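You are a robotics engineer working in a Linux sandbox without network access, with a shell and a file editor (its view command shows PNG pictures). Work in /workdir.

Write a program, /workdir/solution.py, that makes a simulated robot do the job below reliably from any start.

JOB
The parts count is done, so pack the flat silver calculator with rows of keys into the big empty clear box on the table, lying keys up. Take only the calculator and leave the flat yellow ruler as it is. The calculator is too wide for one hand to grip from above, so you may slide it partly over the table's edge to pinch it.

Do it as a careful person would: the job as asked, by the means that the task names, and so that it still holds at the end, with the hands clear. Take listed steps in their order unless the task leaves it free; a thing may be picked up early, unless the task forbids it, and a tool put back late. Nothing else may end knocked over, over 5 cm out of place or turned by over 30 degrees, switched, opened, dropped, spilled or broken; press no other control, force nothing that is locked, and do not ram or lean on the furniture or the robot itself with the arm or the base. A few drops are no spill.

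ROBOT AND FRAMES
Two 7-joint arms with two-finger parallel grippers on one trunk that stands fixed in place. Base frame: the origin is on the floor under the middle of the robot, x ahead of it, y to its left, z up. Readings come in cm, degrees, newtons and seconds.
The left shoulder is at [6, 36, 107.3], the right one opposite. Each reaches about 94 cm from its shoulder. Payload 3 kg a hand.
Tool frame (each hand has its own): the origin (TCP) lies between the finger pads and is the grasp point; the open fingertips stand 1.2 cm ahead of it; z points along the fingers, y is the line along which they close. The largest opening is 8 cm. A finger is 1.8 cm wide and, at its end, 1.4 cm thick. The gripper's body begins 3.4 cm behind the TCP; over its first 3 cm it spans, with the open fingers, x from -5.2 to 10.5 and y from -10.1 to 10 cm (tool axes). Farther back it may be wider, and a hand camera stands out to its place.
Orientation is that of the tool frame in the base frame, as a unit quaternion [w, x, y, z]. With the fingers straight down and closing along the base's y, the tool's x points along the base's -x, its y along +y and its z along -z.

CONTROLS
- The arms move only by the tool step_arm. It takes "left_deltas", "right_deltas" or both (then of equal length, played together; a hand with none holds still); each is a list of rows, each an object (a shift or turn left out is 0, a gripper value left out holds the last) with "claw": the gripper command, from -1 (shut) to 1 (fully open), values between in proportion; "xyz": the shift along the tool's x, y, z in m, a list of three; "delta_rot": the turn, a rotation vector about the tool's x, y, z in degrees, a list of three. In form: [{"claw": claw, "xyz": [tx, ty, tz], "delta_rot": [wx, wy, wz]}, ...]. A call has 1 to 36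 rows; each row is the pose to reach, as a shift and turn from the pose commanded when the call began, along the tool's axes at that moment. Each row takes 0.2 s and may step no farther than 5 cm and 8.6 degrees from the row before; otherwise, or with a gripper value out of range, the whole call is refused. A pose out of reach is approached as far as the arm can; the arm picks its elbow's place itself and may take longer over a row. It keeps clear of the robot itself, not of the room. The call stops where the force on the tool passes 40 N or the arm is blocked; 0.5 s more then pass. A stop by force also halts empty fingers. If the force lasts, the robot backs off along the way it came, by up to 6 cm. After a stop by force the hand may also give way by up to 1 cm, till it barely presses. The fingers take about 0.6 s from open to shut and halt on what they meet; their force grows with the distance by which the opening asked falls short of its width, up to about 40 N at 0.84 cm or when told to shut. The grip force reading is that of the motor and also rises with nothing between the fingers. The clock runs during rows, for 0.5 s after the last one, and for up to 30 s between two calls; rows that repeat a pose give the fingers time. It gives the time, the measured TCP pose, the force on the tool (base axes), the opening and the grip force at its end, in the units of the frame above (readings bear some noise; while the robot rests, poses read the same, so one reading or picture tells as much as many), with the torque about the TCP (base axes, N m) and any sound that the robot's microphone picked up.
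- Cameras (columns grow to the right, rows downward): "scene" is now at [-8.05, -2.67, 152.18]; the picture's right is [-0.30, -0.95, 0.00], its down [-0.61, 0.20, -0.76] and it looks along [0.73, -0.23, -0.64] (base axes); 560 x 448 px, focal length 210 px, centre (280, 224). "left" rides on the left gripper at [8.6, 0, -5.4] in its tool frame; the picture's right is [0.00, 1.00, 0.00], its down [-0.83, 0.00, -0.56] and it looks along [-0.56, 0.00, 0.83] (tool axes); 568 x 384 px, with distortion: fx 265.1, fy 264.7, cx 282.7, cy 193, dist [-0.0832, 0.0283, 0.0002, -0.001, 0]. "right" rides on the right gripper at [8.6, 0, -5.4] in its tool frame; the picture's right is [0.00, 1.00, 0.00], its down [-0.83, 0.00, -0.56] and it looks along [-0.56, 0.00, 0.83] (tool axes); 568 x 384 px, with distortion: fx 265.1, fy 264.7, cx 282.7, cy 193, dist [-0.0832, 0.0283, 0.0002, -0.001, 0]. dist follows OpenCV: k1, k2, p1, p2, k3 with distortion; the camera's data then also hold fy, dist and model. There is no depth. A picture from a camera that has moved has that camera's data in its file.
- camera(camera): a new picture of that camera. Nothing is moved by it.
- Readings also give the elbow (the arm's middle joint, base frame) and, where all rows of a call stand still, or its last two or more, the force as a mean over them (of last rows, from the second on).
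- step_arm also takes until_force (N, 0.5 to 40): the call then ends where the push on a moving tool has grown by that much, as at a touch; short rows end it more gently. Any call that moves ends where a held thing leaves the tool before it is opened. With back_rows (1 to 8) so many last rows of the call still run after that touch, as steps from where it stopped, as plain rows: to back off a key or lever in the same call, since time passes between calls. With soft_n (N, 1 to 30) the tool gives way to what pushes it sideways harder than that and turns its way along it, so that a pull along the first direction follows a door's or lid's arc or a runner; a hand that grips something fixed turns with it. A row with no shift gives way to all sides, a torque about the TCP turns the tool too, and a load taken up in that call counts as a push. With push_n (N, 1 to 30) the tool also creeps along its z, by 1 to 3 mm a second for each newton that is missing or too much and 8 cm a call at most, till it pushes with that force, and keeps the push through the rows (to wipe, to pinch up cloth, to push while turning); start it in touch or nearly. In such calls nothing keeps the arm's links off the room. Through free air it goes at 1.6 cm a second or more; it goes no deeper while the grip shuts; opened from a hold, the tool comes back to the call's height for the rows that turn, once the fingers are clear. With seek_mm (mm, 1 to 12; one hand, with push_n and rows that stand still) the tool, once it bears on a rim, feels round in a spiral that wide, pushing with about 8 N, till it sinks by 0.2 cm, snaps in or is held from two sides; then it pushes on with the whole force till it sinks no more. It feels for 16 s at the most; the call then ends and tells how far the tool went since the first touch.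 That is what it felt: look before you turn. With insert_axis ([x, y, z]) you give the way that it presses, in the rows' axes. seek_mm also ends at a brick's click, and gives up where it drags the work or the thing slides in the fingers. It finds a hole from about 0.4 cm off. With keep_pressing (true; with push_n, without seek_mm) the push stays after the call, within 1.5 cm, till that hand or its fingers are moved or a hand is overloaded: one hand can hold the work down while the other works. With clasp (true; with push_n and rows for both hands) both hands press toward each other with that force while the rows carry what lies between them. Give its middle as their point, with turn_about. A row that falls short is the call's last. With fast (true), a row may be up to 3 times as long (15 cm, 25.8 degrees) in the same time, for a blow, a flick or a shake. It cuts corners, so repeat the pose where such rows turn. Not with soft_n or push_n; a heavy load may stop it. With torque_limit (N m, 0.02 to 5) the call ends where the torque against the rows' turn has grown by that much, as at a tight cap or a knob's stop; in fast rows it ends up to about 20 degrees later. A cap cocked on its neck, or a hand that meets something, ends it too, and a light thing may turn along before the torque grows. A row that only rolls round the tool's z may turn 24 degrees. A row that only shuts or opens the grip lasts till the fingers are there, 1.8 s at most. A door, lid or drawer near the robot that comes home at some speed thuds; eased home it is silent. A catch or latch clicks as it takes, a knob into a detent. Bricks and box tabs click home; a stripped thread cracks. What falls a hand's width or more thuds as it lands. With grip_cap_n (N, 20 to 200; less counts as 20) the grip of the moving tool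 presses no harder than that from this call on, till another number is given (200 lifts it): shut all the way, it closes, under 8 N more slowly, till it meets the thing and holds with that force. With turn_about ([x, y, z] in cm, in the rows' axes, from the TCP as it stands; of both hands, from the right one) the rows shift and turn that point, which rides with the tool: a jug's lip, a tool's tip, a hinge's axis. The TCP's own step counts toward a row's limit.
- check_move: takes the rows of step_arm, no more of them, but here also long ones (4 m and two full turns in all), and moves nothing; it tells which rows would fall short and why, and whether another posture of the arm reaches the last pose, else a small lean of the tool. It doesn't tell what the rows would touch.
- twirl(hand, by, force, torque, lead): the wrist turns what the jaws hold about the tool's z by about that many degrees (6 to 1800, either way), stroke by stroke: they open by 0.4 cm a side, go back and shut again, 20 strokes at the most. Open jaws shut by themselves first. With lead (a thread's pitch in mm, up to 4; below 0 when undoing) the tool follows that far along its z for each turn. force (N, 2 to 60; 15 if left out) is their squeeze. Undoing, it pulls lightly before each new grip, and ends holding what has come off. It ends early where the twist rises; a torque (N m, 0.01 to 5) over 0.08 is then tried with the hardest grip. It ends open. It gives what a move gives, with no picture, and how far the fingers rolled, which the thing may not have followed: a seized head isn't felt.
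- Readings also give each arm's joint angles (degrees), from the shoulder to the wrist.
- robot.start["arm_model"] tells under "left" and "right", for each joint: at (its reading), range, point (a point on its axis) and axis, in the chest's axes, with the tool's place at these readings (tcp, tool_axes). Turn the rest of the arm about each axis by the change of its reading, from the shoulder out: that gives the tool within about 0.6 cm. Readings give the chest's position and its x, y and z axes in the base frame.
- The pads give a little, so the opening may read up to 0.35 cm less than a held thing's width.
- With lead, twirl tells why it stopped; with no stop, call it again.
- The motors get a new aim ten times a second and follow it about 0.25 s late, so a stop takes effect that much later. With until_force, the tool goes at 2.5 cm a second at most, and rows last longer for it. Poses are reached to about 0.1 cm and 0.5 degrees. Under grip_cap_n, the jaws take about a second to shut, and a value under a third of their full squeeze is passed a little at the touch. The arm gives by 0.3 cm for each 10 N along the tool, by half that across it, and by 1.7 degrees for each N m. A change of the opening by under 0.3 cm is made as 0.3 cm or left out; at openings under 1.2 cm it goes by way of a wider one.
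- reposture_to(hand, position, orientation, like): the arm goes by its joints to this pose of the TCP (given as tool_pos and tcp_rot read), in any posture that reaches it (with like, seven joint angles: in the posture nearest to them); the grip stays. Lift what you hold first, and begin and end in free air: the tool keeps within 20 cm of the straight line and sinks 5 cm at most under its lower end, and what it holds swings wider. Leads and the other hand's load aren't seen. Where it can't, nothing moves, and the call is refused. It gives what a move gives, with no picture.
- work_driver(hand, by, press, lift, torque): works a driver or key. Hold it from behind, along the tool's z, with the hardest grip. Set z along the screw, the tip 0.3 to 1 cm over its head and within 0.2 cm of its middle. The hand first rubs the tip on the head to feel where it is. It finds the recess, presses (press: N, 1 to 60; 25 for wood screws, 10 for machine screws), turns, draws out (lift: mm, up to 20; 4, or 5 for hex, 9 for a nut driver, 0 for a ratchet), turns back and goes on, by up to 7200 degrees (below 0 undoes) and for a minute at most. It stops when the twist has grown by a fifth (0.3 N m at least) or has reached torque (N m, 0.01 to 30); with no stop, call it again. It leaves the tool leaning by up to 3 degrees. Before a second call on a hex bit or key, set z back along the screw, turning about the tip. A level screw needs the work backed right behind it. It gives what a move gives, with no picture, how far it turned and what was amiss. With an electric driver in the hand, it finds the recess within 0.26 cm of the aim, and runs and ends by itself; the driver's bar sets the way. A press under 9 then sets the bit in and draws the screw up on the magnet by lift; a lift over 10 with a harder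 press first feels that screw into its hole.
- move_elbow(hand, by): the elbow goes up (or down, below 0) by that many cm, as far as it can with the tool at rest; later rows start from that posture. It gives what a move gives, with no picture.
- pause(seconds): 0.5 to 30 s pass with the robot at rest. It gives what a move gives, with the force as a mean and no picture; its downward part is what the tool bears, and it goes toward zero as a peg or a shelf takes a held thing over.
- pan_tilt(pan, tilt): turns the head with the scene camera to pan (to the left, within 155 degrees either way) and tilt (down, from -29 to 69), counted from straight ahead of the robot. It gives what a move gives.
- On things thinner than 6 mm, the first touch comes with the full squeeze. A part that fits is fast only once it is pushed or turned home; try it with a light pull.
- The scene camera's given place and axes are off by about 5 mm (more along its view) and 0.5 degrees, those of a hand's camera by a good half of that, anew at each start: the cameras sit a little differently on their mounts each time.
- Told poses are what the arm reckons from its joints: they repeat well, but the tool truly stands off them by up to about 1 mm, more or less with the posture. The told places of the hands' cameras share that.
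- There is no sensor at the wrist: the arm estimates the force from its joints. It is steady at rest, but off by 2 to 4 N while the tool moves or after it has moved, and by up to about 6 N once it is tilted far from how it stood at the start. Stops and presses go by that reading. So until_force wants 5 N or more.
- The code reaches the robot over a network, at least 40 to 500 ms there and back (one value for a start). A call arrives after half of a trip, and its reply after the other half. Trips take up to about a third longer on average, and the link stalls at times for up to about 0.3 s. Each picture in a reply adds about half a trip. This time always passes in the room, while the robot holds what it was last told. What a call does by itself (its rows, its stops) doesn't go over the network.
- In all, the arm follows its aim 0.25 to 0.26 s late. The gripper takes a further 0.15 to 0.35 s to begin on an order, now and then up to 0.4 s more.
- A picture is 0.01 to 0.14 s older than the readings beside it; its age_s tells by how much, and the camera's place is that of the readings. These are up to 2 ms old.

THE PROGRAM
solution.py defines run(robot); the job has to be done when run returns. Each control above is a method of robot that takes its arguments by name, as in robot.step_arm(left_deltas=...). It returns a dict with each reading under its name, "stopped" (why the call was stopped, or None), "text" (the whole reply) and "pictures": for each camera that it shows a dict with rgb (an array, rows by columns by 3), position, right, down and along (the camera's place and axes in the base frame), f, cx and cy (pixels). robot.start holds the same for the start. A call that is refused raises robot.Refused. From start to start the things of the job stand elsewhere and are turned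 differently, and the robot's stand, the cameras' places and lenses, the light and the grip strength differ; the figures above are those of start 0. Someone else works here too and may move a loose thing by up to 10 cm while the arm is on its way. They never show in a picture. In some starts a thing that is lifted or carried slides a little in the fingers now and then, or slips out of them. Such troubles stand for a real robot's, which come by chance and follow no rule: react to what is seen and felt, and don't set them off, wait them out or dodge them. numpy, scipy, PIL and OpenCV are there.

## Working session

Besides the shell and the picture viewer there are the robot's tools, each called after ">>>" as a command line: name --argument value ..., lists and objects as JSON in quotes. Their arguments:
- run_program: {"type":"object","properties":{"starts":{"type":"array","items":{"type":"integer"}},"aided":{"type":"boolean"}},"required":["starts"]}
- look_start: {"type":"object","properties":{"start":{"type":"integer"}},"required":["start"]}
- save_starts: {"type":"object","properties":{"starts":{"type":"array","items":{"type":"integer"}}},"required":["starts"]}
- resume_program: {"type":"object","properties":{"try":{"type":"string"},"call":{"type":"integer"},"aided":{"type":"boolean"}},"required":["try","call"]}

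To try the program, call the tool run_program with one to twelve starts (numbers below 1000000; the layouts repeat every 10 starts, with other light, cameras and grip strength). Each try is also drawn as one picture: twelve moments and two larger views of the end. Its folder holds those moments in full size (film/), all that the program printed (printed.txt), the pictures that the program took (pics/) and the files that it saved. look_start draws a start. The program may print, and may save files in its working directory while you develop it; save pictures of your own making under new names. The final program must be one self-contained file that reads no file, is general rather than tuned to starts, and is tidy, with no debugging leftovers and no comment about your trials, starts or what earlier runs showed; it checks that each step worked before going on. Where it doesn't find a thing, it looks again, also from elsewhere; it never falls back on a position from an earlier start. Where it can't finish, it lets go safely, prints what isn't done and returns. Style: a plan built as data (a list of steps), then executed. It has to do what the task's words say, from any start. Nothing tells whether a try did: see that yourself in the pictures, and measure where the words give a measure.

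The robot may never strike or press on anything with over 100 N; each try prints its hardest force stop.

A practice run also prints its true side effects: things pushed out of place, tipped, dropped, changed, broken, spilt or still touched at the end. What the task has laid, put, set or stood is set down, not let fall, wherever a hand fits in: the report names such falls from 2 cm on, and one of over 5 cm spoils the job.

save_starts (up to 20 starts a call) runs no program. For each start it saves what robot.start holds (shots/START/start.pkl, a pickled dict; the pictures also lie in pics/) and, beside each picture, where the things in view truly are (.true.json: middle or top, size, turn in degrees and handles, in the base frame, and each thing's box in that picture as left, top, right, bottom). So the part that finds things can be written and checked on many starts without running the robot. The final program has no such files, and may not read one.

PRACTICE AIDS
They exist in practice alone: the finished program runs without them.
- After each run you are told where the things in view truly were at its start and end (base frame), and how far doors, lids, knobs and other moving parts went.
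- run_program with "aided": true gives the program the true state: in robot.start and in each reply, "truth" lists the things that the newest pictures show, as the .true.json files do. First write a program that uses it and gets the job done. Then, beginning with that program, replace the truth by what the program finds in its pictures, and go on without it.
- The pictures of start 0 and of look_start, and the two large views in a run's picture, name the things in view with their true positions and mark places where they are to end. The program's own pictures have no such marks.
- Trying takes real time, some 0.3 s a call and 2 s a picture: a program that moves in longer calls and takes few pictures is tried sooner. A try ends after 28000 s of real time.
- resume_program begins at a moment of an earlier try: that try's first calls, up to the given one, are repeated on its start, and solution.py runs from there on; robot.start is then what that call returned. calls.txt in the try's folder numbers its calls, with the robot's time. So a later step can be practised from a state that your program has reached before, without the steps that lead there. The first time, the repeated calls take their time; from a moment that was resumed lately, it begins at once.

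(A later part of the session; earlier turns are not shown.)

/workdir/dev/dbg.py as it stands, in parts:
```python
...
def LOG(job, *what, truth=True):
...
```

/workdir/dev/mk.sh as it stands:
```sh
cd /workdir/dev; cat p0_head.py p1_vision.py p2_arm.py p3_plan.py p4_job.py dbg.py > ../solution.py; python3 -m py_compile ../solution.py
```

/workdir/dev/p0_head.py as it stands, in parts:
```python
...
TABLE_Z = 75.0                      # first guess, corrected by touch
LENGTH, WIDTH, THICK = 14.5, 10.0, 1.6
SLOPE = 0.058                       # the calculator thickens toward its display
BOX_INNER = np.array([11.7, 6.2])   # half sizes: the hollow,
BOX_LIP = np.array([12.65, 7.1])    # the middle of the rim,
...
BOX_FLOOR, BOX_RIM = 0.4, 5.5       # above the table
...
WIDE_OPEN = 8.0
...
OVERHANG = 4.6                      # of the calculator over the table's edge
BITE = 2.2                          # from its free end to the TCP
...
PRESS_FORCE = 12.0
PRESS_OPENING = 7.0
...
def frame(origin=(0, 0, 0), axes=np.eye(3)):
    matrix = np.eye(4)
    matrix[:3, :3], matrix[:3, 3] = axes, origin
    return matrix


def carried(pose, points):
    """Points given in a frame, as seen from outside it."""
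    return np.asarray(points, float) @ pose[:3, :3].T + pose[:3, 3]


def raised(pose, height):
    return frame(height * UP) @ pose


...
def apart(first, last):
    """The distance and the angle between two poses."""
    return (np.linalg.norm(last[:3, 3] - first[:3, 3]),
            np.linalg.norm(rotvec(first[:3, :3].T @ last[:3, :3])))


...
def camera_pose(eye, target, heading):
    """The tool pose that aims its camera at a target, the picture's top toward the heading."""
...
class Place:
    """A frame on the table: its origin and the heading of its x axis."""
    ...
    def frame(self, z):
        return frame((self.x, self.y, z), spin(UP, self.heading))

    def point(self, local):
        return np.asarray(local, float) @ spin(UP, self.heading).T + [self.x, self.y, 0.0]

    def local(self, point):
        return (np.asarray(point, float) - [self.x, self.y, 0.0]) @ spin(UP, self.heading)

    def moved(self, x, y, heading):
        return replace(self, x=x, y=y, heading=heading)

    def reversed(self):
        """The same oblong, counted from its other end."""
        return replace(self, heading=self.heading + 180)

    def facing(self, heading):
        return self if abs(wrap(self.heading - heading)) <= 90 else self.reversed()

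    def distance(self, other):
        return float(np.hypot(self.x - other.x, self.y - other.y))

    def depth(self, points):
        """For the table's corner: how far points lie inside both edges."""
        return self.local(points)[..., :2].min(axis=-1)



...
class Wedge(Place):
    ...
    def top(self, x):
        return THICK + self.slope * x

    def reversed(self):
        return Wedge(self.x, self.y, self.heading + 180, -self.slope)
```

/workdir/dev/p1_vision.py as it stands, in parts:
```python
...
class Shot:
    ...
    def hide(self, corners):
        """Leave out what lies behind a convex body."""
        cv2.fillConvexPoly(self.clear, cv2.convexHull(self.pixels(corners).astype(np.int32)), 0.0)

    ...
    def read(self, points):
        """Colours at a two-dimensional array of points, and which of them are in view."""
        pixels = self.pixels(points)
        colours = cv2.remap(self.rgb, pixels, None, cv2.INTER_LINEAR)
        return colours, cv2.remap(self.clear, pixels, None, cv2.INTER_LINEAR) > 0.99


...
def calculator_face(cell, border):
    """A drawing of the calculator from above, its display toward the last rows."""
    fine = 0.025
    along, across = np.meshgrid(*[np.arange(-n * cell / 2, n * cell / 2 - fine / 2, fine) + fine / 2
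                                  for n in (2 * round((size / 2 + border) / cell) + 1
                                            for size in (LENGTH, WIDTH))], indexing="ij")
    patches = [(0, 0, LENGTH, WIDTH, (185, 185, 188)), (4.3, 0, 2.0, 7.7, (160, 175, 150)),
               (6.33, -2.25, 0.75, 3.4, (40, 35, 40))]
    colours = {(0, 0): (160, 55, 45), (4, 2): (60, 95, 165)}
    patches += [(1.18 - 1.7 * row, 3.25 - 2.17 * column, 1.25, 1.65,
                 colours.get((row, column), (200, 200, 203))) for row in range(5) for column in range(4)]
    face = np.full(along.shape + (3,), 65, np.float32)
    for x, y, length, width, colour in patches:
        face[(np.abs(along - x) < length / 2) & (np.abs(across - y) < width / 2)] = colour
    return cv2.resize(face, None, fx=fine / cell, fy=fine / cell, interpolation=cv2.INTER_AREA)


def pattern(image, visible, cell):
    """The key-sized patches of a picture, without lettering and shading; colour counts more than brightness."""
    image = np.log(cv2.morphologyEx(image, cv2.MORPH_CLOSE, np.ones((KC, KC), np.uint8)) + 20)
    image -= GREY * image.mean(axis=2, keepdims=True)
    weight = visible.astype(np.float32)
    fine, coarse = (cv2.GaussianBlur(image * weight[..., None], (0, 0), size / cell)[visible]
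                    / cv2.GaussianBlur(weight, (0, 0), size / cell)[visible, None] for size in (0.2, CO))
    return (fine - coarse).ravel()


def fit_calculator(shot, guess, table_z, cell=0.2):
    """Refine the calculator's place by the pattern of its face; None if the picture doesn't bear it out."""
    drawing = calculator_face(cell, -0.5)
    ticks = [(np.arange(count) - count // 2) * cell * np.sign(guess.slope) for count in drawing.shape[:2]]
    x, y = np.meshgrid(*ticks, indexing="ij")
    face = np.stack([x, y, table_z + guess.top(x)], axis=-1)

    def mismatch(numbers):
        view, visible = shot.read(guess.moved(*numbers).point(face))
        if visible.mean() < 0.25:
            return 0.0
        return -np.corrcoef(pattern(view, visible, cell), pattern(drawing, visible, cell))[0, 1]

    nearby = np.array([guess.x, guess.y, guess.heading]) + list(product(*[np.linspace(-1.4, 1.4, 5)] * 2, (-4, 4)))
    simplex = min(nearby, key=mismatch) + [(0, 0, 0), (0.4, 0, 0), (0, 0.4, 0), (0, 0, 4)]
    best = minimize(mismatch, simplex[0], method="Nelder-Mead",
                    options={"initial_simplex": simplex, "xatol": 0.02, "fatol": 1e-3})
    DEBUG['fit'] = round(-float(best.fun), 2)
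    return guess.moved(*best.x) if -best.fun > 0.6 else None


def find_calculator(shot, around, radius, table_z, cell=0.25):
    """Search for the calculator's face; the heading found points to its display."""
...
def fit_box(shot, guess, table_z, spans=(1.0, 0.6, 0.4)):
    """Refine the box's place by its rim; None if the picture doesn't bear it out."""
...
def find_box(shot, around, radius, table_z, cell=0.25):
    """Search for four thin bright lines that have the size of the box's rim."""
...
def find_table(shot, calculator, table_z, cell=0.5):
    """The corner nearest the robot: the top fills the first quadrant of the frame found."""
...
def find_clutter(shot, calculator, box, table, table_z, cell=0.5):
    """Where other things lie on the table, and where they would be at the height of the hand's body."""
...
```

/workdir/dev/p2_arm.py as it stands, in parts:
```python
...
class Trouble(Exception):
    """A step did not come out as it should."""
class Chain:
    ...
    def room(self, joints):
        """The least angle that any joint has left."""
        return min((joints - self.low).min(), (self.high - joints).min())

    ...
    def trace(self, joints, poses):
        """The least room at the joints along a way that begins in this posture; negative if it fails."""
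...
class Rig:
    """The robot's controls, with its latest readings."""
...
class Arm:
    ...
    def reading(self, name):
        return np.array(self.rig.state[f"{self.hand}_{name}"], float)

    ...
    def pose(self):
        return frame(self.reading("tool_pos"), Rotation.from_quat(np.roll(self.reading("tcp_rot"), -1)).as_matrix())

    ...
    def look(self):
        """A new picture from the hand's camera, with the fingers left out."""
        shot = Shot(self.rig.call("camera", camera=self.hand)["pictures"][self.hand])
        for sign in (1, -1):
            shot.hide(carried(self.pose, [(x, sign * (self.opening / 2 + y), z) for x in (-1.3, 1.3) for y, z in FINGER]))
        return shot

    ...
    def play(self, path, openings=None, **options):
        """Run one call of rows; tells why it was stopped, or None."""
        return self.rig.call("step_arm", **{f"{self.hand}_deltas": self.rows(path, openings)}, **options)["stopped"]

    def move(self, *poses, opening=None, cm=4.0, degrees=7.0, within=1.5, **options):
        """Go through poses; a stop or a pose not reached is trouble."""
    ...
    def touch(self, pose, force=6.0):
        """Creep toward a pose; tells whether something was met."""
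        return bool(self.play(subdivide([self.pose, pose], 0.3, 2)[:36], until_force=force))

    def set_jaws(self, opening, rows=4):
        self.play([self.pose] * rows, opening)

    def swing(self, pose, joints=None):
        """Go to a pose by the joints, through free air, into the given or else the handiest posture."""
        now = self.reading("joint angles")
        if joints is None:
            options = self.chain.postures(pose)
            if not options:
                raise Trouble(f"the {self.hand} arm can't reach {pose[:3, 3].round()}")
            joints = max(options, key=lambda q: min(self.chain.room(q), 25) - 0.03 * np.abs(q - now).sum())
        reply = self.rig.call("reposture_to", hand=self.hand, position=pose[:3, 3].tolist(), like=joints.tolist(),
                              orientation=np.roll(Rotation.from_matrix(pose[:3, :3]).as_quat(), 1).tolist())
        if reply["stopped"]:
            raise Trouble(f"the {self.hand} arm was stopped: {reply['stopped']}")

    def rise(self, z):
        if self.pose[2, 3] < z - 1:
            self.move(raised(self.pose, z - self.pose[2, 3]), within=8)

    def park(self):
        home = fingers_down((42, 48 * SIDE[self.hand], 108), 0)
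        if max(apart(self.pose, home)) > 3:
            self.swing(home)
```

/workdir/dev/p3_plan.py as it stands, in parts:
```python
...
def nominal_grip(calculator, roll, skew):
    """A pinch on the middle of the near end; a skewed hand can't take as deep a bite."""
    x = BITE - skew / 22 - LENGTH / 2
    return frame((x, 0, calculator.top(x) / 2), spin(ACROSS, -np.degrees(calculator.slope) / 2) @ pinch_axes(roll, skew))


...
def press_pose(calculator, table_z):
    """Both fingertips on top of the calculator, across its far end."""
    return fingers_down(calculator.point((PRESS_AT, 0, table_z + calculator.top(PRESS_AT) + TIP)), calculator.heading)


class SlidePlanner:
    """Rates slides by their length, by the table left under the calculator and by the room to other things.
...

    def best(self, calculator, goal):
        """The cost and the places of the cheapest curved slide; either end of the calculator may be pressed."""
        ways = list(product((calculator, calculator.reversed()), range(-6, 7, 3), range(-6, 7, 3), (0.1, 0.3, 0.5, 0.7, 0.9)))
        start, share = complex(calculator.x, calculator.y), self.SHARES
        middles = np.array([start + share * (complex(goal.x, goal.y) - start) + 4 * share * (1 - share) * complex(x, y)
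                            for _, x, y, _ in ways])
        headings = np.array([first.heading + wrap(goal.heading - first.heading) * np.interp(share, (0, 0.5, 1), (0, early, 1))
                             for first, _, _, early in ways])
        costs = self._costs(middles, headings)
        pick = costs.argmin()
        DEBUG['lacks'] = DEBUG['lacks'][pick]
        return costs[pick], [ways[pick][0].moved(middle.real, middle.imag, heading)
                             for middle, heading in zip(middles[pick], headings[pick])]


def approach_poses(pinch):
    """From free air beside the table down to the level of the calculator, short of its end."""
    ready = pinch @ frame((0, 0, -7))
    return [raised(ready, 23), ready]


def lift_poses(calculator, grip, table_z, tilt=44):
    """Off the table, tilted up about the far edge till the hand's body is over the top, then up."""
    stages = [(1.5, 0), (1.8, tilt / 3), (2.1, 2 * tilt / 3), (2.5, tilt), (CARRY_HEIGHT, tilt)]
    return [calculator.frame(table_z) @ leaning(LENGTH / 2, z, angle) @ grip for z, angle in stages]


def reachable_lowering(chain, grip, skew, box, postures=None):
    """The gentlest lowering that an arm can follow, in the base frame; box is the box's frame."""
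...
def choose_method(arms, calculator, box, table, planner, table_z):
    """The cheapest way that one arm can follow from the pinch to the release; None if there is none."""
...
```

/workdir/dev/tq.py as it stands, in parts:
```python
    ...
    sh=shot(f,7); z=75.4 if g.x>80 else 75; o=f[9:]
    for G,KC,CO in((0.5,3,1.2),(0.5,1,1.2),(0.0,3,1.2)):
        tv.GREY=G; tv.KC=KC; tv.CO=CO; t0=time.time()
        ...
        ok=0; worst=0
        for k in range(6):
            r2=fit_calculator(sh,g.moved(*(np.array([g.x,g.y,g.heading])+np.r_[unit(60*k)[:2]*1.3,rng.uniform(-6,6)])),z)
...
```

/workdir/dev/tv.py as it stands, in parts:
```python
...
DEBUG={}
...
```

```bash
cd /workdir/dev; python3 - <<'EOF'
s=open('p1_vision.py').read()
s=s.replace("(4.3, 0, 2.0, 7.7, (160, 175, 150))","(4.28, 0, 1.9, 7.6, (160, 175, 150))").replace("(6.33, -2.25, 0.75, 3.4,","(6.28, -2.15, 0.75, 3.3,")
s=s.replace("(1.18 - 1.7 * row, 3.25 - 2.17 * column,","(1.22 - 1.69 * row, 3.17 - 2.11 * column,")
s=s.replace("(KC, KC)","(3, 3)").replace("GREY *","0.5 *").replace("(0.2, CO)","(0.2, 1.2)").replace("if -best.fun > 0.6 else","if -best.fun > 0.55 else")
open('p1_vision.py','w').write(s)
s=open('tq.py').read()
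s=s.replace("((0.5,3,1.2),(0.5,1,1.2),(0.0,3,1.2))","((0.5,3,1.2),)").replace("range(6)","range(0)")
open('tq.py','w').write(s)
EOF
python3 tq.py
cat > p4_job.py <<'EOF'

# --------------------------------------------------------------------- job

# The hand that looks, its camera's place and the point that it looks at.
VIEWS = (("right", (63, 3, 128), (66, 3, 75)), ("left", (60, 12, 126), (69, 0, 75)),
         ("right", (57, -14, 122), (70, 0, 75)), ("left", (56, 24, 122), (66, 6, 75)))
FREE_AIR = 24.0  # over the table: from this height on the arms may swing


class Job:
    """What is known so far, and the steps that the plan is made of."""

    def __init__(self, robot):
        self.rig = Rig(robot)
        self.arm = self.rig.arms["right"]
        self.table_z = TABLE_Z
        self.calculator = self.box = self.table = self.planner = self.method = self.lowering = None
        self.grip = None  # while the calculator is held
        self.packed = False

    def use(self, hand):
        for other in self.rig.arms.values():
            if other.hand != hand:
                other.park()
        self.arm = self.rig.arms[hand]

    def lies_in_box(self, calculator):
        corners = calculator.point([(x * (LENGTH - 1) / 2, y * (WIDTH - 1) / 2, 0) for x, y in product((1, -1), repeat=2)])
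        return (np.abs(self.box.local(corners)[:, :2]) < BOX_INNER + 0.5).all()

    def survey(self):
        calculator = box = None
        for hand, eye, target in VIEWS:
            self.use(hand)
            self.arm.swing(camera_pose(eye, target, 0))
            shot = self.arm.look()
            calculator = calculator or find_calculator(shot, Place(68, 3, 0), 32, self.table_z)
            box = box or find_box(shot, Place(76, -2, 0), 28, self.table_z)
            if calculator and not self.table:
                self.table = find_table(shot, calculator, self.table_z)
            LOG(self, 'survey', calculator, box, self.table, DEBUG.get('calc'), DEBUG.get('fit'), DEBUG.get('box'), DEBUG.get('boxfit'), DEBUG.get('tablefit'))
            if calculator and box and self.table:
                self.calculator, self.box, self.packed = calculator, box, False
                self.packed = self.lies_in_box(calculator)
                self.planner = SlidePlanner(self.table, *find_clutter(shot, calculator, box, self.table, self.table_z))
                return
        missing = [name for name, thing in (("calculator", calculator), ("box", box), ("table's edge", self.table)) if not thing]
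        raise Trouble(f"no view shows the {' or the '.join(missing)}")

    def choose(self):
        self.method = choose_method(self.rig.arms, self.calculator, self.box, self.table, self.planner, self.table_z)
        if self.method is None:
            raise Trouble("neither arm reaches from the table's edge into the box")
        LOG(self, 'method', self.method, DEBUG['lowering'], truth=False)
        self.box = self.box.facing(self.method.box_heading)
        self.use(self.method.hand)

    def see_calculator(self, expected, within):
        """Where the working hand's camera shows the calculator, which has to be near the place expected."""
        found = fit_calculator(self.arm.look(), expected, self.table_z)
        LOG(self, 'see', found, expected, DEBUG['fit'])
        if found is None or found.distance(expected) > within or abs(found.heading - expected.heading) > 7 * within:
            raise Trouble("the calculator is not where it was expected")
        return found

    def press(self):
        arm = self.arm
        cost, places = self.planner.best(self.calculator, self.method.goal)
        way = [press_pose(place, self.table_z) for place in places]
        arm.swing(raised(way[0], FREE_AIR - 3), then=way)
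        arm.move(raised(way[0], 9), opening=PRESS_OPENING)
        LOG(self, 'slide', cost, DEBUG['lacks'], truth=False)
        self.calculator = self.see_calculator(places[0], 2.0)
        contact = press_pose(self.calculator, self.table_z)
        arm.move(raised(contact, 5), raised(contact, 2), cm=2)
        met = arm.touch(raised(contact, -0.8))
        LOG(self, 'touch', met, arm.pose[2, 3] - contact[2, 3], truth=False)
        if not met or abs(arm.pose[2, 3] - contact[2, 3]) > 0.6:
            raise Trouble("the fingers did not meet the calculator's top")
        self.see_calculator(self.calculator, 1.0)

    def slide(self):
        arm = self.arm
        places = self.planner.best(self.calculator, self.method.goal, either_end=False)[1]
        way = [press_pose(place, self.table_z) for place in places]
        arm.play([way[0]] * 3, push_n=PRESS_FORCE)
        arm.move(*way[1:], cm=0.8, degrees=3.5, push_n=PRESS_FORCE)
        arm.move(raised(way[-1], 1.5), cm=0.5)
        arm.move(raised(way[-1], FREE_AIR - 3) @ frame((6, 0, 0)))
        self.calculator = self.see_calculator(places[-1], 2.0)
        if not -OVERHANG - 1.2 < self.table.depth(self.calculator.point((-LENGTH / 2, 0, 0))) < -OVERHANG + 1.2:
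            raise Trouble("it does not stand out over the edge as far as it should")

    def pinch_pose(self):
        return self.calculator.frame(self.table_z + 0.1) @ nominal_grip(self.calculator, self.method.roll, self.method.skew)

    def pinch(self):
        arm = self.arm
        above, ready = approach_poses(self.pinch_pose())
        arm.swing(above, self.method.posture)
        arm.move(raised(ready, 12), opening=6)
        seen = self.see_calculator(self.calculator, 1.5)
        self.calculator = seen.moved((seen.x + self.calculator.x) / 2, (seen.y + self.calculator.y) / 2, self.calculator.heading)
        pinch = self.pinch_pose()
        arm.move(approach_poses(pinch)[1])
        arm.move(pinch @ frame((0, 0, -4)), cm=1.5)
        if arm.touch(pinch, 8):
            arm.move(arm.pose @ frame((0, 0, -0.3)))
            LOG(self, 'bumped', apart(arm.pose, pinch))
        if apart(arm.pose, pinch)[0] > 1.3:
            raise Trouble("the fingers met something before they were round its end")
        arm.set_jaws(0, 6)
        arm.look()
        LOG(self, 'pinched')
        if not self.holds():
            raise Trouble(f"the jaws shut to {arm.opening:.1f} cm")
        self.grip = np.linalg.inv(self.calculator.frame(self.table_z + 0.1)) @ arm.pose

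    def holds(self):
        return abs(self.arm.opening - self.calculator.top(BITE - LENGTH / 2)) < 0.45

    def check_hold(self):
        if not self.holds():
            self.grip = None
            raise Trouble("it slipped out of the fingers")

    def carry(self):
        arm, box = self.arm, self.box.frame(self.table_z)
        arm.move(*lift_poses(self.calculator, self.grip, self.table_z), cm=1.5, degrees=4)
        arm.look()
        LOG(self, 'lifted')
        self.check_hold()
        self.lowering = reachable_lowering(arm.chain, self.grip, self.method.skew, box, [arm.reading("joint angles")])
        if self.lowering is None:
            raise Trouble("the box is out of reach")
        for back in (7, 0):
            arm.move(box @ self.lowering.hover @ frame((0, 0, -back)), cm=2, degrees=5)
            shot = arm.look()
            shot.hide(carried(arm.pose @ np.linalg.inv(self.grip), BLOCK))
            found = fit_box(shot, self.box, self.table_z)
            LOG(self, 'hover', self.lowering.roughness, found, DEBUG['boxfit'])
            self.check_hold()
        self.box = found or self.box

    def stand(self):
        arm, stand = self.arm, self.box.frame(self.table_z) @ self.lowering.stand
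        arm.move(self.box.frame(self.table_z) @ self.lowering.hover)
        met = arm.touch(raised(stand, -0.8))
        arm.look()
        LOG(self, 'stood', met, arm.pose[2, 3] - stand[2, 3])
        self.check_hold()
        if abs(arm.pose[2, 3] - stand[2, 3]) > 1.5:
            raise Trouble("its far end did not come down on the box's floor")

    def lower(self):
        arm, box = self.arm, self.box.frame(self.table_z)
        self.grip = None
        arm.play([arm.pose] * 12, np.linspace(arm.opening + 0.5, WIDE_OPEN, 12))
        way = [box @ pose for pose in self.lowering.way_down]
        arm.move(*way[:-2], cm=0.3, degrees=2)
        arm.look()
        LOG(self, 'low')
        arm.move(*way[-2:], cm=0.25)
        arm.move(box @ self.lowering.away, cm=1.5)
        arm.rise(self.table_z + FREE_AIR)

    def inspect(self):
        self.arm.swing(camera_pose((self.box.x - 14, self.box.y, self.table_z + 40), (self.box.x, self.box.y, self.table_z), 0))
        shot = self.arm.look()
        self.box = fit_box(shot, self.box, self.table_z) or self.box
        found = find_calculator(shot, self.box, 8, self.table_z + BOX_FLOOR)
        LOG(self, 'end', found, DEBUG['calc'], DEBUG['fit'], self.box)
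        if found is None or not self.lies_in_box(found):
            raise Trouble("it is not to be seen there")
        self.packed = True

    def back_off(self):
        """After trouble: what is held goes back where it came from, and the hand goes up into free air."""
        arm = self.arm
        if self.grip is not None:
            way = lift_poses(self.calculator, self.grip, self.table_z)[::-1]
            arm.rise(way[0][2, 3])
            arm.move(*way, cm=1.5, degrees=4)
            arm.touch(raised(way[-1], -1.7))
            self.grip = None
        if arm.pose[2, 3] < self.table_z + FREE_AIR - 2:
            if abs(arm.pose[2, 2]) < 0.3:
                arm.set_jaws(6)
                arm.move(arm.pose @ frame((0, 0, -7)), cm=1.5)
            arm.rise(self.table_z + FREE_AIR)
        arm.set_jaws(WIDE_OPEN)


PLAN = [
    ("find the calculator, the box and the table's edges", Job.survey),
    ("choose a hand, an edge and a way into the box", Job.choose),
    ("put two fingertips on the calculator", Job.press),
    ("slide the calculator partly over the edge", Job.slide),
    ("pinch the calculator's free end", Job.pinch),
    ("carry the calculator over the box", Job.carry),
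    ("stand the calculator's far end in the box", Job.stand),
    ("lower the calculator's near end and let go", Job.lower),
    ("see the calculator lie keys up in the box", Job.inspect),
]
ATTEMPTS = 4


def run(robot):
    job = Job(robot)
    for _ in range(ATTEMPTS):
        try:
            for aim, step in PLAN:
                step(job)
                if job.packed:
                    print("The calculator lies keys up in the box.")
                    return
        except Trouble as trouble:
            print(f"Could not {aim}: {trouble}.")
            LOG(job, 'TROUBLE', aim, trouble)
            try:
                job.back_off()
            except Trouble as trouble:
                print(f"Could not back off: {trouble}.")
                break
    print("Not done: the calculator is not packed into the box.")
EOF
python3 - <<'EOF'
s=open('/workdir/dev/p2_arm.py').read()
s=s.replace('''    def swing(self, pose, joints=None):
        """Go to a pose by the joints, through free air, into the given or else the handiest posture."""''','''    def swing(self, pose, joints=None, then=()):
        """Go to a pose by the joints, through free air: into the given posture, or the handiest for the poses then due."""''')
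s=s.replace("min(self.chain.room(q), 25) - 0.03 * np.abs(q - now).sum())","min(self.chain.trace(q, then), 25) - 0.01 * np.abs(q - now).sum())")
open('/workdir/dev/p2_arm.py','w').write(s)
s=open('/workdir/dev/p3_plan.py').read()
s=s.replace('''    def best(self, calculator, goal):
        """The cost and the places of the cheapest curved slide; either end of the calculator may be pressed."""
        ways = list(product((calculator, calculator.reversed()), ''','''    def best(self, calculator, goal, either_end=True):
        """The cost and the places of the cheapest curved slide."""
        ends = (calculator, calculator.reversed()) if either_end else (calculator,)
        ways = list(product(ends, ''')
open('/workdir/dev/p3_plan.py','w').write(s)
s=open('/workdir/dev/p0_head.py').read()
s=s.replace("BOX_INNER =","BLOCK = np.array(list(product((-8.0, 8.0), (-5.8, 5.8), (-0.5, 2.3))))  # round the calculator, with room to spare\nBOX_INNER =")
open('/workdir/dev/p0_head.py','w').write(s)
EOF
sh mk.sh
```

```text
21/pics/004_right | 0.91 [ 0.16  0.37 -0.04] 0 0
21/pics/008_right | 0.84 [-0.3  -0.01 -0.74] 0 0
21/pics/012_right | 0.17 None 0 0
21/pics/012_right | 0.95 [-0.32 -0.11 -0.66] 0 0
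24/pics/004_right | 0.94 [-0.3   0.08 -0.45] 0 0
24/pics/008_right | 0.9 [-0.05 -0.09 -0.47] 0 0
24/pics/011_right | 0.84 [-0.2   0.08 -3.49] 0 0
24/pics/018_right | 0.94 [ 0.2   0.18 -0.41] 0 0
24/pics/025_right | 0.87 [ 0.33  0.17 -1.91] 0 0
27/pics/004_right | 0.91 [-0.14  0.08  0.09] 0 0
27/pics/009_left | 0.93 [-0.04  0.29 -0.05] 0 0
27/pics/013_left | 0.87 [ 0.09  0.4  -0.3 ] 0 0
27/pics/019_left | 0.94 [-0.26  0.23 -0.86] 0 0
27/pics/024_left | 0.88 [ 0.15 -0.38  0.37] 0 0
27/pics/049_left | 0.84 [ 0.47  0.2  -0.19] 0 0
27/pics/042_left | 0.93 [-0.05 -0.42 -0.04] 0 0
```

>>> run_program --starts '[21,24,20,23]' --aided true

```text
start 21: the program ran to its end; ended at 101 s after 43 calls; force stops 0; side effects: none; picture: runs/011_start21/film.png
truly, at the start (base frame, cm): calculator middle [59.0, 4.7, 76.0], turned 175.0 degrees; clear box top [80.8, -8.1, 75.4], turned 88.0 degrees; ruler middle [112.3, 44.5, 75.1], turned 128.0 degrees; hand brush middle [74.8, 23.9, 78.9], turned 45.0 degrees; finished cord lock middle [86.1, -33.9, 76.0], turned 114.0 degrees; big clear box middle [80.8, -8.1, 77.7], turned 88.0 degrees; finished cord lock middle [87.4, -30.8, 76.0], turned 143.0 degrees; cord lock button middle [87.9, -30.2, 76.0], slid to -0.0 (shut 0.0, open 0.4); finished cord lock middle [87.9, -36.5, 76.0], turned 171.0 degrees
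truly, at the end (base frame, cm): calculator middle [81.1, -2.3, 76.4], turned -2.0 degrees; clear box top [80.8, -6.7, 75.4], turned 88.0 degrees; ruler middle [112.3, 44.5, 75.1], turned 128.0 degrees
truly, parts that move: cord lock button slides from 0 (shut) to 4 (open) mm: -0 at the start, -0 to -0 on the way, -0 at the end; kitchen scale tare button slides from 0 (shut) to 2 (open) mm: -0 at the start, -0 to -0 on the way, -0 at the end
Could not see the calculator lie keys up in the box: it is not to be seen there.
The calculator lies keys up in the box.

start 24: the program ran to its end; ended at 80 s after 40 calls; force stops 0; side effects: none; picture: runs/011_start24/film.png
truly, at the start (base frame, cm): calculator middle [64.8, 5.7, 76.0], turned -134.0 degrees; clear box top [86.3, 4.2, 75.4], turned -132.0 degrees; ruler middle [130.0, 40.7, 75.1], turned 128.0 degrees; hand brush middle [78.1, 34.3, 78.9], turned 45.0 degrees
truly, at the end (base frame, cm): calculator middle [89.6, 8.0, 76.4], turned -43.0 degrees; clear box top [86.6, 4.7, 75.4], turned -133.0 degrees; ruler middle [130.0, 40.7, 75.1], turned 128.0 degrees; big clear box middle [86.6, 4.7, 77.7], turned -133.0 degrees; kitchen scale tare button middle [99.2, 16.5, 76.9], slid to -0.0 (shut 0.0, open 0.2); hand brush middle [78.1, 34.3, 78.9], turned 45.0 degrees; cord lock button middle [92.8, -17.9, 76.0], slid to -0.0 (shut 0.0, open 0.4); finished cord lock middle [93.5, -17.5, 76.0], turned -63.0 degrees; cord lock button middle [91.5, -19.5, 76.0], slid to -0.0 (shut 0.0, open 0.4); finished cord lock middle [91.0, -20.1, 76.0], turned 143.0 degrees; finished cord lock middle [89.7, -23.2, 76.0], turned 114.0 degrees; cord lock button middle [90.4, -22.9,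 76.0], slid to -0.0 (shut 0.0, open 0.4); finished cord lock middle [97.5, -16.8, 76.0], turned 57.0 degrees; finished cord lock middle [95.5, -19.3, 76.0], turned 131.0 degrees; cord lock button middle [96.1, -18.8, 76.0], slid to -0.0 (shut 0.0, open 0.4); finished cord lock middle [93.1, -22.0, 76.0], turned 120.0 degrees
truly, parts that move: cord lock button slides from 0 (shut) to 4 (open) mm: -0 at the start, -0 to -0 on the way, -0 at the end; kitchen scale tare button slides from 0 (shut) to 2 (open) mm: -0 at the start, -0 to -0 on the way, -0 at the end
The calculator lies keys up in the box.

start 20: the program ran to its end; ended at 86 s after 39 calls; force stops 0; side effects: none; picture: runs/011_start20/film.png
truly, at the start (base frame, cm): calculator middle [69.9, -4.1, 76.0], turned 57.0 degrees; clear box top [85.8, -11.7, 75.4], turned 45.0 degrees; ruler middle [115.5, 27.1, 75.1], turned -52.0 degrees; hand brush middle [76.0, 18.0, 78.9], turned 45.0 degrees
truly, at the end (base frame, cm): calculator middle [89.5, -8.8, 76.4], turned 135.0 degrees; clear box top [86.0, -11.6, 75.4], turned 45.0 degrees; ruler middle [115.5, 27.1, 75.1], turned -52.0 degrees; big clear box middle [86.0, -11.6, 77.7], turned 45.0 degrees; kitchen scale tare button middle [97.1, 0.3, 76.9], slid to -0.0 (shut 0.0, open 0.2); hand brush middle [76.0, 18.0, 78.9], turned 45.0 degrees; cord lock button middle [95.0, -30.1, 76.0], slid to -0.0 (shut 0.0, open 0.4); finished cord lock middle [94.5, -30.8, 76.0], turned 143.0 degrees; cord lock button middle [96.4, -28.5, 76.0], slid to -0.0 (shut 0.0, open 0.4); finished cord lock middle [97.1, -28.1, 76.0], turned -63.0 degrees; finished cord lock middle [93.2, -33.8, 76.0], turned 114.0 degrees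; cord lock button middle [93.9, -33.5, 76.0], slid to -0.0 (shut 0.0, open 0.4); finished cord lock middle [96.7, -32.7, 76.0], turned 120.0 degrees; cord lock button middle [97.4, -32.3, 76.0], slid to -0.0 (shut 0.0, open 0.4); finished cord lock middle [99.1, -29.9, 76.0], turned 131.0 degrees; cord lock button middle [99.6, -29.4, 76.0], slid to -0.0 (shut 0.0, open 0.4)
truly, parts that move: kitchen scale tare button slides from 0 (shut) to 2 (open) mm: -0 at the start, -0 to -0 on the way, -0 at the end; cord lock button slides from 0 (shut) to 4 (open) mm: -0 at the start, -0 to -0 on the way, -0 at the end
The calculator lies keys up in the box.

start 23: the program ran to its end; ended at 90 s after 40 calls; force stops 0; side effects: none; picture: runs/011_start23/film.png
truly, at the start (base frame, cm): calculator middle [54.4, 11.2, 76.0], turned -132.0 degrees; clear box top [76.7, -4.2, 75.4], turned -93.0 degrees; ruler middle [107.2, 33.9, 75.1], turned -62.0 degrees; hand brush middle [71.3, 27.7, 78.9], turned 45.0 degrees; big clear box middle [76.7, -4.2, 77.7], turned -93.0 degrees; finished cord lock middle [89.7, -30.3, 76.0], turned 114.0 degrees; finished cord lock middle [91.0, -27.3, 76.0], turned 143.0 degrees; cord lock button middle [92.8, -25.0, 76.0], slid to -0.0 (shut 0.0, open 0.4); finished cord lock middle [91.5, -33.0, 76.0], turned 171.0 degrees; finished cord lock middle [93.5, -24.6, 76.0], turned -63.0 degrees; finished cord lock middle [93.1, -29.2, 76.0], turned 120.0 degrees; finished cord lock middle [95.5, -26.4, 76.0], turned 131.0 degrees; red plate middle [95.5, -29.6, 76.1], turned -45.0 degrees
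truly, at the end (base frame, cm): calculator middle [76.3, -10.4, 76.4], turned 176.0 degrees; clear box top [76.7, -5.9, 75.4], turned -94.0 degrees; ruler middle [107.2, 33.9, 75.1], turned -62.0 degrees; big clear box middle [76.7, -5.9, 77.7], turned -94.0 degrees; kitchen scale tare button middle [92.4, 10.0, 76.9], slid to -0.0 (shut 0.0, open 0.2); hand brush middle [71.3, 27.7, 78.9], turned 45.0 degrees
truly, parts that move: cord lock button slides from 0 (shut) to 4 (open) mm: -0 at the start, -0 to -0 on the way, -0 at the end; kitchen scale tare button slides from 0 (shut) to 2 (open) mm: -0 at the start, -0 to -0 on the way, -0 at the end
The calculator lies keys up in the box.
```

```bash
cd /workdir/runs; cat > ../dev/lg.sh <<'EOF'
# compact log view
for d in "$@"; do echo "== $d"; grep -v "^      \(left\|right\) p=" /workdir/runs/$d/log.txt | sed 's/posture=.*cost/cost/; s/array//g' | tr '\n' '~' | sed 's/~      TRUE/ | T/g' | tr '~' '\n' | tr -s ' ' | cut -c1-${W:-230}; done
EOF
sh ../dev/lg.sh 011_start21 011_start24 011_start20 011_start23
```

```text
== 011_start21
[5.8] survey Wedge(59.16, 5.06, 265.23) Place(81.08, -7.64, 88.20) Place(42.82, 7.36, -44.72) 0.83 0.91 1.0 (44, 88, 132) (([102, 116]), ([116, 116])) | T calc [59.0, 4.7, 76.0] hd=265.0 tilt=0 in tool=[-26.14 -1.5 33.57] box [80.
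[5.8] method Method(hand='right', roll=1, skew=0, goal=Wedge(55.92, -2.15, 427.27), box_88.20, cost=20.72) (20.72, 24.10)
[19.3] slide 6.02 [ 3.05 3.2 5.31 2.46 24.12]
[19.3] see Wedge(58.69, 4.62, 264.41) Wedge(59.16, 5.06, 265.23) 0.83 | T calc [59.0, 4.7, 76.0] hd=265.0 tilt=0 in tool=[ 5.52 -0.06 11.18] box [80.8, -8.1] 88.0
[24.1] touch True 0.10
[24.1] see Wedge(58.73, 4.52, 265.10) Wedge(58.69, 4.62, 264.41) 0.89 | T calc [59.0, 4.7, 76.0] hd=265.0 tilt=0 in tool=[5.92 0.27 2.26] box [80.8, -8.1] 88.0
[40.6] see Wedge(55.58, -2.07, 423.04) Wedge(55.92, -2.15, 427.27) 0.95 | T calc [55.3, -1.8, 76.0] hd=63.0 tilt=0 in tool=[-0.23 0.65 23.2 ] box [80.8, -8.1] 88.0
[46.5] see Wedge(54.85, -2.30, 422.12) Wedge(55.58, -2.07, 423.04) 0.85 | T calc [55.3, -1.8, 76.0] hd=63.0 tilt=0 in tool=[ 0.32 -11.84 11.83] box [80.8, -8.1] 88.0
[56.0] pinched | T calc [55.3, -1.8, 76.1] hd=63.0 tilt=0 in tool=[0.15 0.14 5.41] box [80.8, -8.1] 88.0
[60.6] lifted | T calc [56.5, 0.6, 89.5] hd=63.0 tilt=45 in tool=[0.14 0.2 5.43] box [80.8, -8.1] 88.0
[64.7] hover 12 None (3, 64, 67) | T calc [81.1, -7.0, 93.4] hd=88.0 tilt=40 in tool=[0.12 0.09 5.44] box [80.8, -8.1] 88.0
[66.8] hover 12 None (0, 47, 48) | T calc [81.1, -1.4, 89.2] hd=88.0 tilt=40 in tool=[0.18 0.18 5.44] box [80.8, -8.1] 88.0
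[75.6] stood True -0.02 | T calc [81.3, -1.3, 80.7] hd=88.0 tilt=38 in tool=[0.11 0.28 5.46] box [80.8, -6.9] 88.0
[85.4] low | T calc [81.2, -2.2, 77.7] hd=88.0 tilt=10 in tool=[0.12 2.2 5.1 ] box [80.8, -6.7] 88.0
[95.8] end Wedge(81.26, -1.87, 89.17) 0.69 0.82 Place(80.95, -8.63, 88.30) | T calc [81.1, -2.3, 76.4] hd=88.0 tilt=0 in tool=[-14.01 -5.32 28.85] box [80.8, -6.7] 88.0
[95.8] TROUBLE see the calculator lie keys up in the box it is not to be seen there | T calc [81.1, -2.3, 76.4] hd=88.0 tilt=0 in tool=[-14.01 -5.32 28.85] box [80.8, -6.7] 88.0
[100.8] survey Wedge(81.60, -1.85, 88.15) Place(81.13, -6.31, 88.23) Place(42.82, 7.36, -44.72) 0.74 0.84 0.94 (44, 88, 132) (([102, 116]), ([116, 116])) | T calc [81.1, -2.3, 76.4] hd=88.0 tilt=0 in tool=[-8.06 5.33 46.71] box [8
== 011_start24
[5.6] survey Wedge(64.48, 5.76, 315.58) Place(86.14, 4.41, 46.97) Place(46.11, 17.67, -45.37) 0.84 0.94 0.83 (32, 63, 132) (([101, 98]), ([116, 98])) | T calc [64.8, 5.7, 76.0] hd=-44.0 tilt=0 in tool=[-21.28 -2.6 37.13] box [86.3
[5.6] method Method(hand='left', roll=-1, skew=15, goal=Wedge(62.04, 5.30, 404.62), box_46.97, cost=25.27) (22.43, 15.25)
[18.3] slide 2.85 [ 1.95 5.74 4.69 2.65 11.39]
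[18.3] see Wedge(64.93, 5.37, 315.98) Wedge(64.48, 5.76, 315.58) 0.92 | T calc [64.8, 5.7, 76.0] hd=-44.0 tilt=0 in tool=[ 5.58 0.24 11.15] box [86.3, 4.2] -132.0
[22.5] touch True 0.15
[22.5] see Wedge(65.01, 5.33, 315.05) Wedge(64.93, 5.37, 315.98) 0.91 | T calc [64.8, 5.6, 76.0] hd=-44.0 tilt=0 in tool=[6.26 0.05 2.27] box [86.3, 4.2] -132.0
[32.6] see Wedge(61.60, 5.32, 405.68) Wedge(62.04, 5.30, 404.62) 0.88 | T calc [61.5, 5.3, 76.0] hd=45.0 tilt=0 in tool=[ 0.22 0.33 23.09] box [86.3, 4.2] -132.0
[39.5] see Wedge(61.27, 5.51, 404.35) Wedge(61.60, 5.32, 405.68) 0.92 | T calc [61.5, 5.3, 76.0] hd=45.0 tilt=0 in tool=[-1.46 11.99 12.04] box [86.3, 4.2] -132.0
[48.0] pinched | T calc [61.5, 5.3, 76.0] hd=45.0 tilt=0 in tool=[-1.36 -0.12 5.52] box [86.3, 4.2] -132.0
[52.1] lifted | T calc [63.3, 7.3, 89.6] hd=45.0 tilt=44 in tool=[-1.37 -0.1 5.55] box [86.3, 4.2] -132.0
[55.2] hover 12 None (3, 77, 80) | T calc [85.6, 6.2, 94.0] hd=46.0 tilt=42 in tool=[-1.26 -0.14 5.54] box [86.3, 4.2] -132.0
[56.8] hover 12 None (0, 50, 50) | T calc [90.4, 8.7, 89.6] hd=47.0 tilt=42 in tool=[-1.34 -0.13 5.53] box [86.3, 4.2] -132.0
[64.6] stood True -0.04 | T calc [90.4, 8.6, 80.9] hd=46.0 tilt=42 in tool=[-1.3 -0.13 5.6 ] box [86.5, 4.5] -132.0
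[71.4] low | T calc [89.7, 8.1, 77.9] hd=47.0 tilt=12 in tool=[-0.91 -1.97 4.77] box [86.6, 4.7] -133.0
[79.8] end Wedge(89.25, 8.18, 47.73) 0.66 0.89 Place(86.54, 4.92, 47.71) | T calc [89.6, 8.0, 76.4] hd=47.0 tilt=0 in tool=[-11.86 -3.69 31.66] box [86.6, 4.7] -133.0
== 011_start20
[5.9] survey Wedge(69.81, -4.44, 147.56) Place(85.97, -12.19, 44.99) Place(49.59, 6.68, -44.98) 0.80 0.87 0.91 (43, 88, 132) (([104, 116]), ([116, 116])) | T calc [69.9, -4.1, 76.0] hd=147.0 tilt=0 in tool=[-17.17 6.93 40.23] box 
[5.9] method Method(hand='right', roll=1, skew=15, goal=Wedge(67.73, -7.69, 405.01), box_44.99, cost=33.77) (28.25, 12.60)
[17.6] slide 8.75 [ 1.45 1.55 7.71 2.65 14.71]
[17.6] see Wedge(70.09, -3.80, 327.33) Wedge(69.81, -4.44, 327.56) 0.92 | T calc [69.9, -4.1, 76.0] hd=147.0 tilt=0 in tool=[ 6.08 0.37 10.42] box [85.8, -11.7] 45.0
[22.5] touch True 0.07
[22.5] see Wedge(70.22, -4.10, 326.62) Wedge(70.09, -3.80, 327.33) 0.84 | T calc [69.9, -4.0, 76.0] hd=147.0 tilt=0 in tool=[ 5.99 -0.3 1.52] box [85.8, -11.7] 45.0
[33.8] see Wedge(67.45, -7.75, 405.06) Wedge(67.73, -7.69, 405.01) 0.92 | T calc [67.8, -8.1, 76.0] hd=225.0 tilt=0 in tool=[ 0.15 -0.35 22.39] box [85.8, -11.7] 45.0
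[39.7] see Wedge(68.15, -7.86, 406.65) Wedge(67.45, -7.75, 405.06) 0.73 | T calc [67.8, -8.1, 76.0] hd=225.0 tilt=0 in tool=[ -2.05 -11.9 12.68] box [85.8, -11.7] 45.0
[49.1] pinched | T calc [67.8, -8.0, 76.1] hd=225.0 tilt=0 in tool=[-1.47 0.21 5.42] box [85.8, -11.7] 45.0
[53.8] lifted | T calc [69.6, -6.0, 89.8] hd=227.0 tilt=44 in tool=[-1.41 0.16 5.44] box [85.8, -11.7] 45.0
[57.0] hover 13 None (0, 68, 73) | T calc [87.8, -12.9, 94.0] hd=226.0 tilt=41 in tool=[-1.34 0.18 5.56] box [85.8, -11.7] 45.0
[59.2] hover 13 None (0, 45, 46) | T calc [90.1, -8.0, 89.4] hd=226.0 tilt=40 in tool=[-1.32 0.14 5.54] box [85.8, -11.7] 45.0
[68.0] stood True -0.05 | T calc [90.1, -8.0, 80.9] hd=226.0 tilt=40 in tool=[-1.29 0.27 5.49] box [85.8, -11.7] 45.0
[75.4] low | T calc [89.6, -8.6, 78.1] hd=225.0 tilt=14 in tool=[-1.08 1.88 4.64] box [86.0, -11.6] 45.0
[85.8] end Wedge(89.49, -8.99, 224.64) 0.56 0.78 Place(86.02, -11.93, 45.00) | T calc [89.5, -8.8, 76.4] hd=225.0 tilt=0 in tool=[-11.87 -3.34 31.75] box [86.0, -11.6] 45.0
== 011_start23
[6.5] survey Wedge(54.33, 10.92, 318.29) Place(76.66, -4.60, 87.29) Place(46.13, 10.22, -45.01) 0.67 0.92 1.0 (44, 88, 132) (([107, 111]), ([116, 116])) | T calc [54.4, 11.2, 76.0] hd=-42.0 tilt=0 in tool=[-29.55 -8.3 30.96] box [
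[6.5] method Method(hand='left', roll=-1, skew=0, goal=Wedge(52.83, 13.43, 292.98), box_-92.70, cost=27.33) (26.55, 18.48)
[20.2] slide 11.70 [1.8 1.1 4.8 2.46 9.34]
[20.2] see Wedge(54.51, 11.31, 317.04) Wedge(54.33, 10.92, 318.29) 0.94 | T calc [54.4, 11.2, 76.0] hd=-42.0 tilt=0 in tool=[ 6.11 0.36 11.14] box [76.7, -4.2] -93.0
[26.2] touch True 0.05
[26.2] see Wedge(54.41, 11.40, 315.75) Wedge(54.51, 11.31, 317.04) 0.94 | T calc [54.5, 11.2, 76.0] hd=-42.0 tilt=0 in tool=[ 5.95 -0.07 2.17] box [76.7, -4.2] -93.0
[34.4] see Wedge(52.68, 13.51, 294.97) Wedge(52.83, 13.43, 292.98) 0.92 | T calc [52.5, 13.5, 76.0] hd=-65.0 tilt=0 in tool=[ 0.14 -0.34 23.12] box [76.7, -4.2] -93.0
[40.1] see Wedge(52.74, 13.84, 293.76) Wedge(52.68, 13.51, 294.97) 0.89 | T calc [52.5, 13.5, 76.0] hd=-65.0 tilt=0 in tool=[ 0.07 12.01 11.54] box [76.7, -4.2] -93.0
[50.6] pinched | T calc [52.6, 13.5, 76.1] hd=-65.0 tilt=1 in tool=[ 0.17 -0.16 5.2 ] box [76.7, -4.2] -93.0
[55.5] lifted | T calc [53.9, 10.7, 89.2] hd=-66.0 tilt=45 in tool=[ 0.14 -0.17 5.79] box [76.7, -4.2] -93.0
[59.9] hover 12 None (0, 62, 72) | T calc [76.5, -6.0, 92.9] hd=267.0 tilt=41 in tool=[ 0.15 -0.06 6.4 ] box [76.7, -4.2] -93.0
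[62.1] hover 12 None (0, 53, 55) | T calc [76.2, -11.4, 88.6] hd=267.0 tilt=41 in tool=[ 0.22 -0.09 6.31] box [76.7, -4.2] -93.0
[70.4] stood True 0.85 | T calc [76.1, -11.9, 80.8] hd=266.0 tilt=39 in tool=[ 0.25 -0.26 6.72] box [76.7, -6.3] -94.0
[78.4] low | T calc [76.2, -10.8, 76.4] hd=266.0 tilt=0 in tool=[ 0.23 -2.14 6.71] box [76.7, -6.3] -94.0
[89.2] end Wedge(75.89, -10.10, 266.19) 0.73 0.93 Place(76.36, -5.46, 265.46) | T calc [76.3, -10.4, 76.4] hd=266.0 tilt=0 in tool=[-14.24 5.96 28.57] box [76.7, -5.9] -94.0
```

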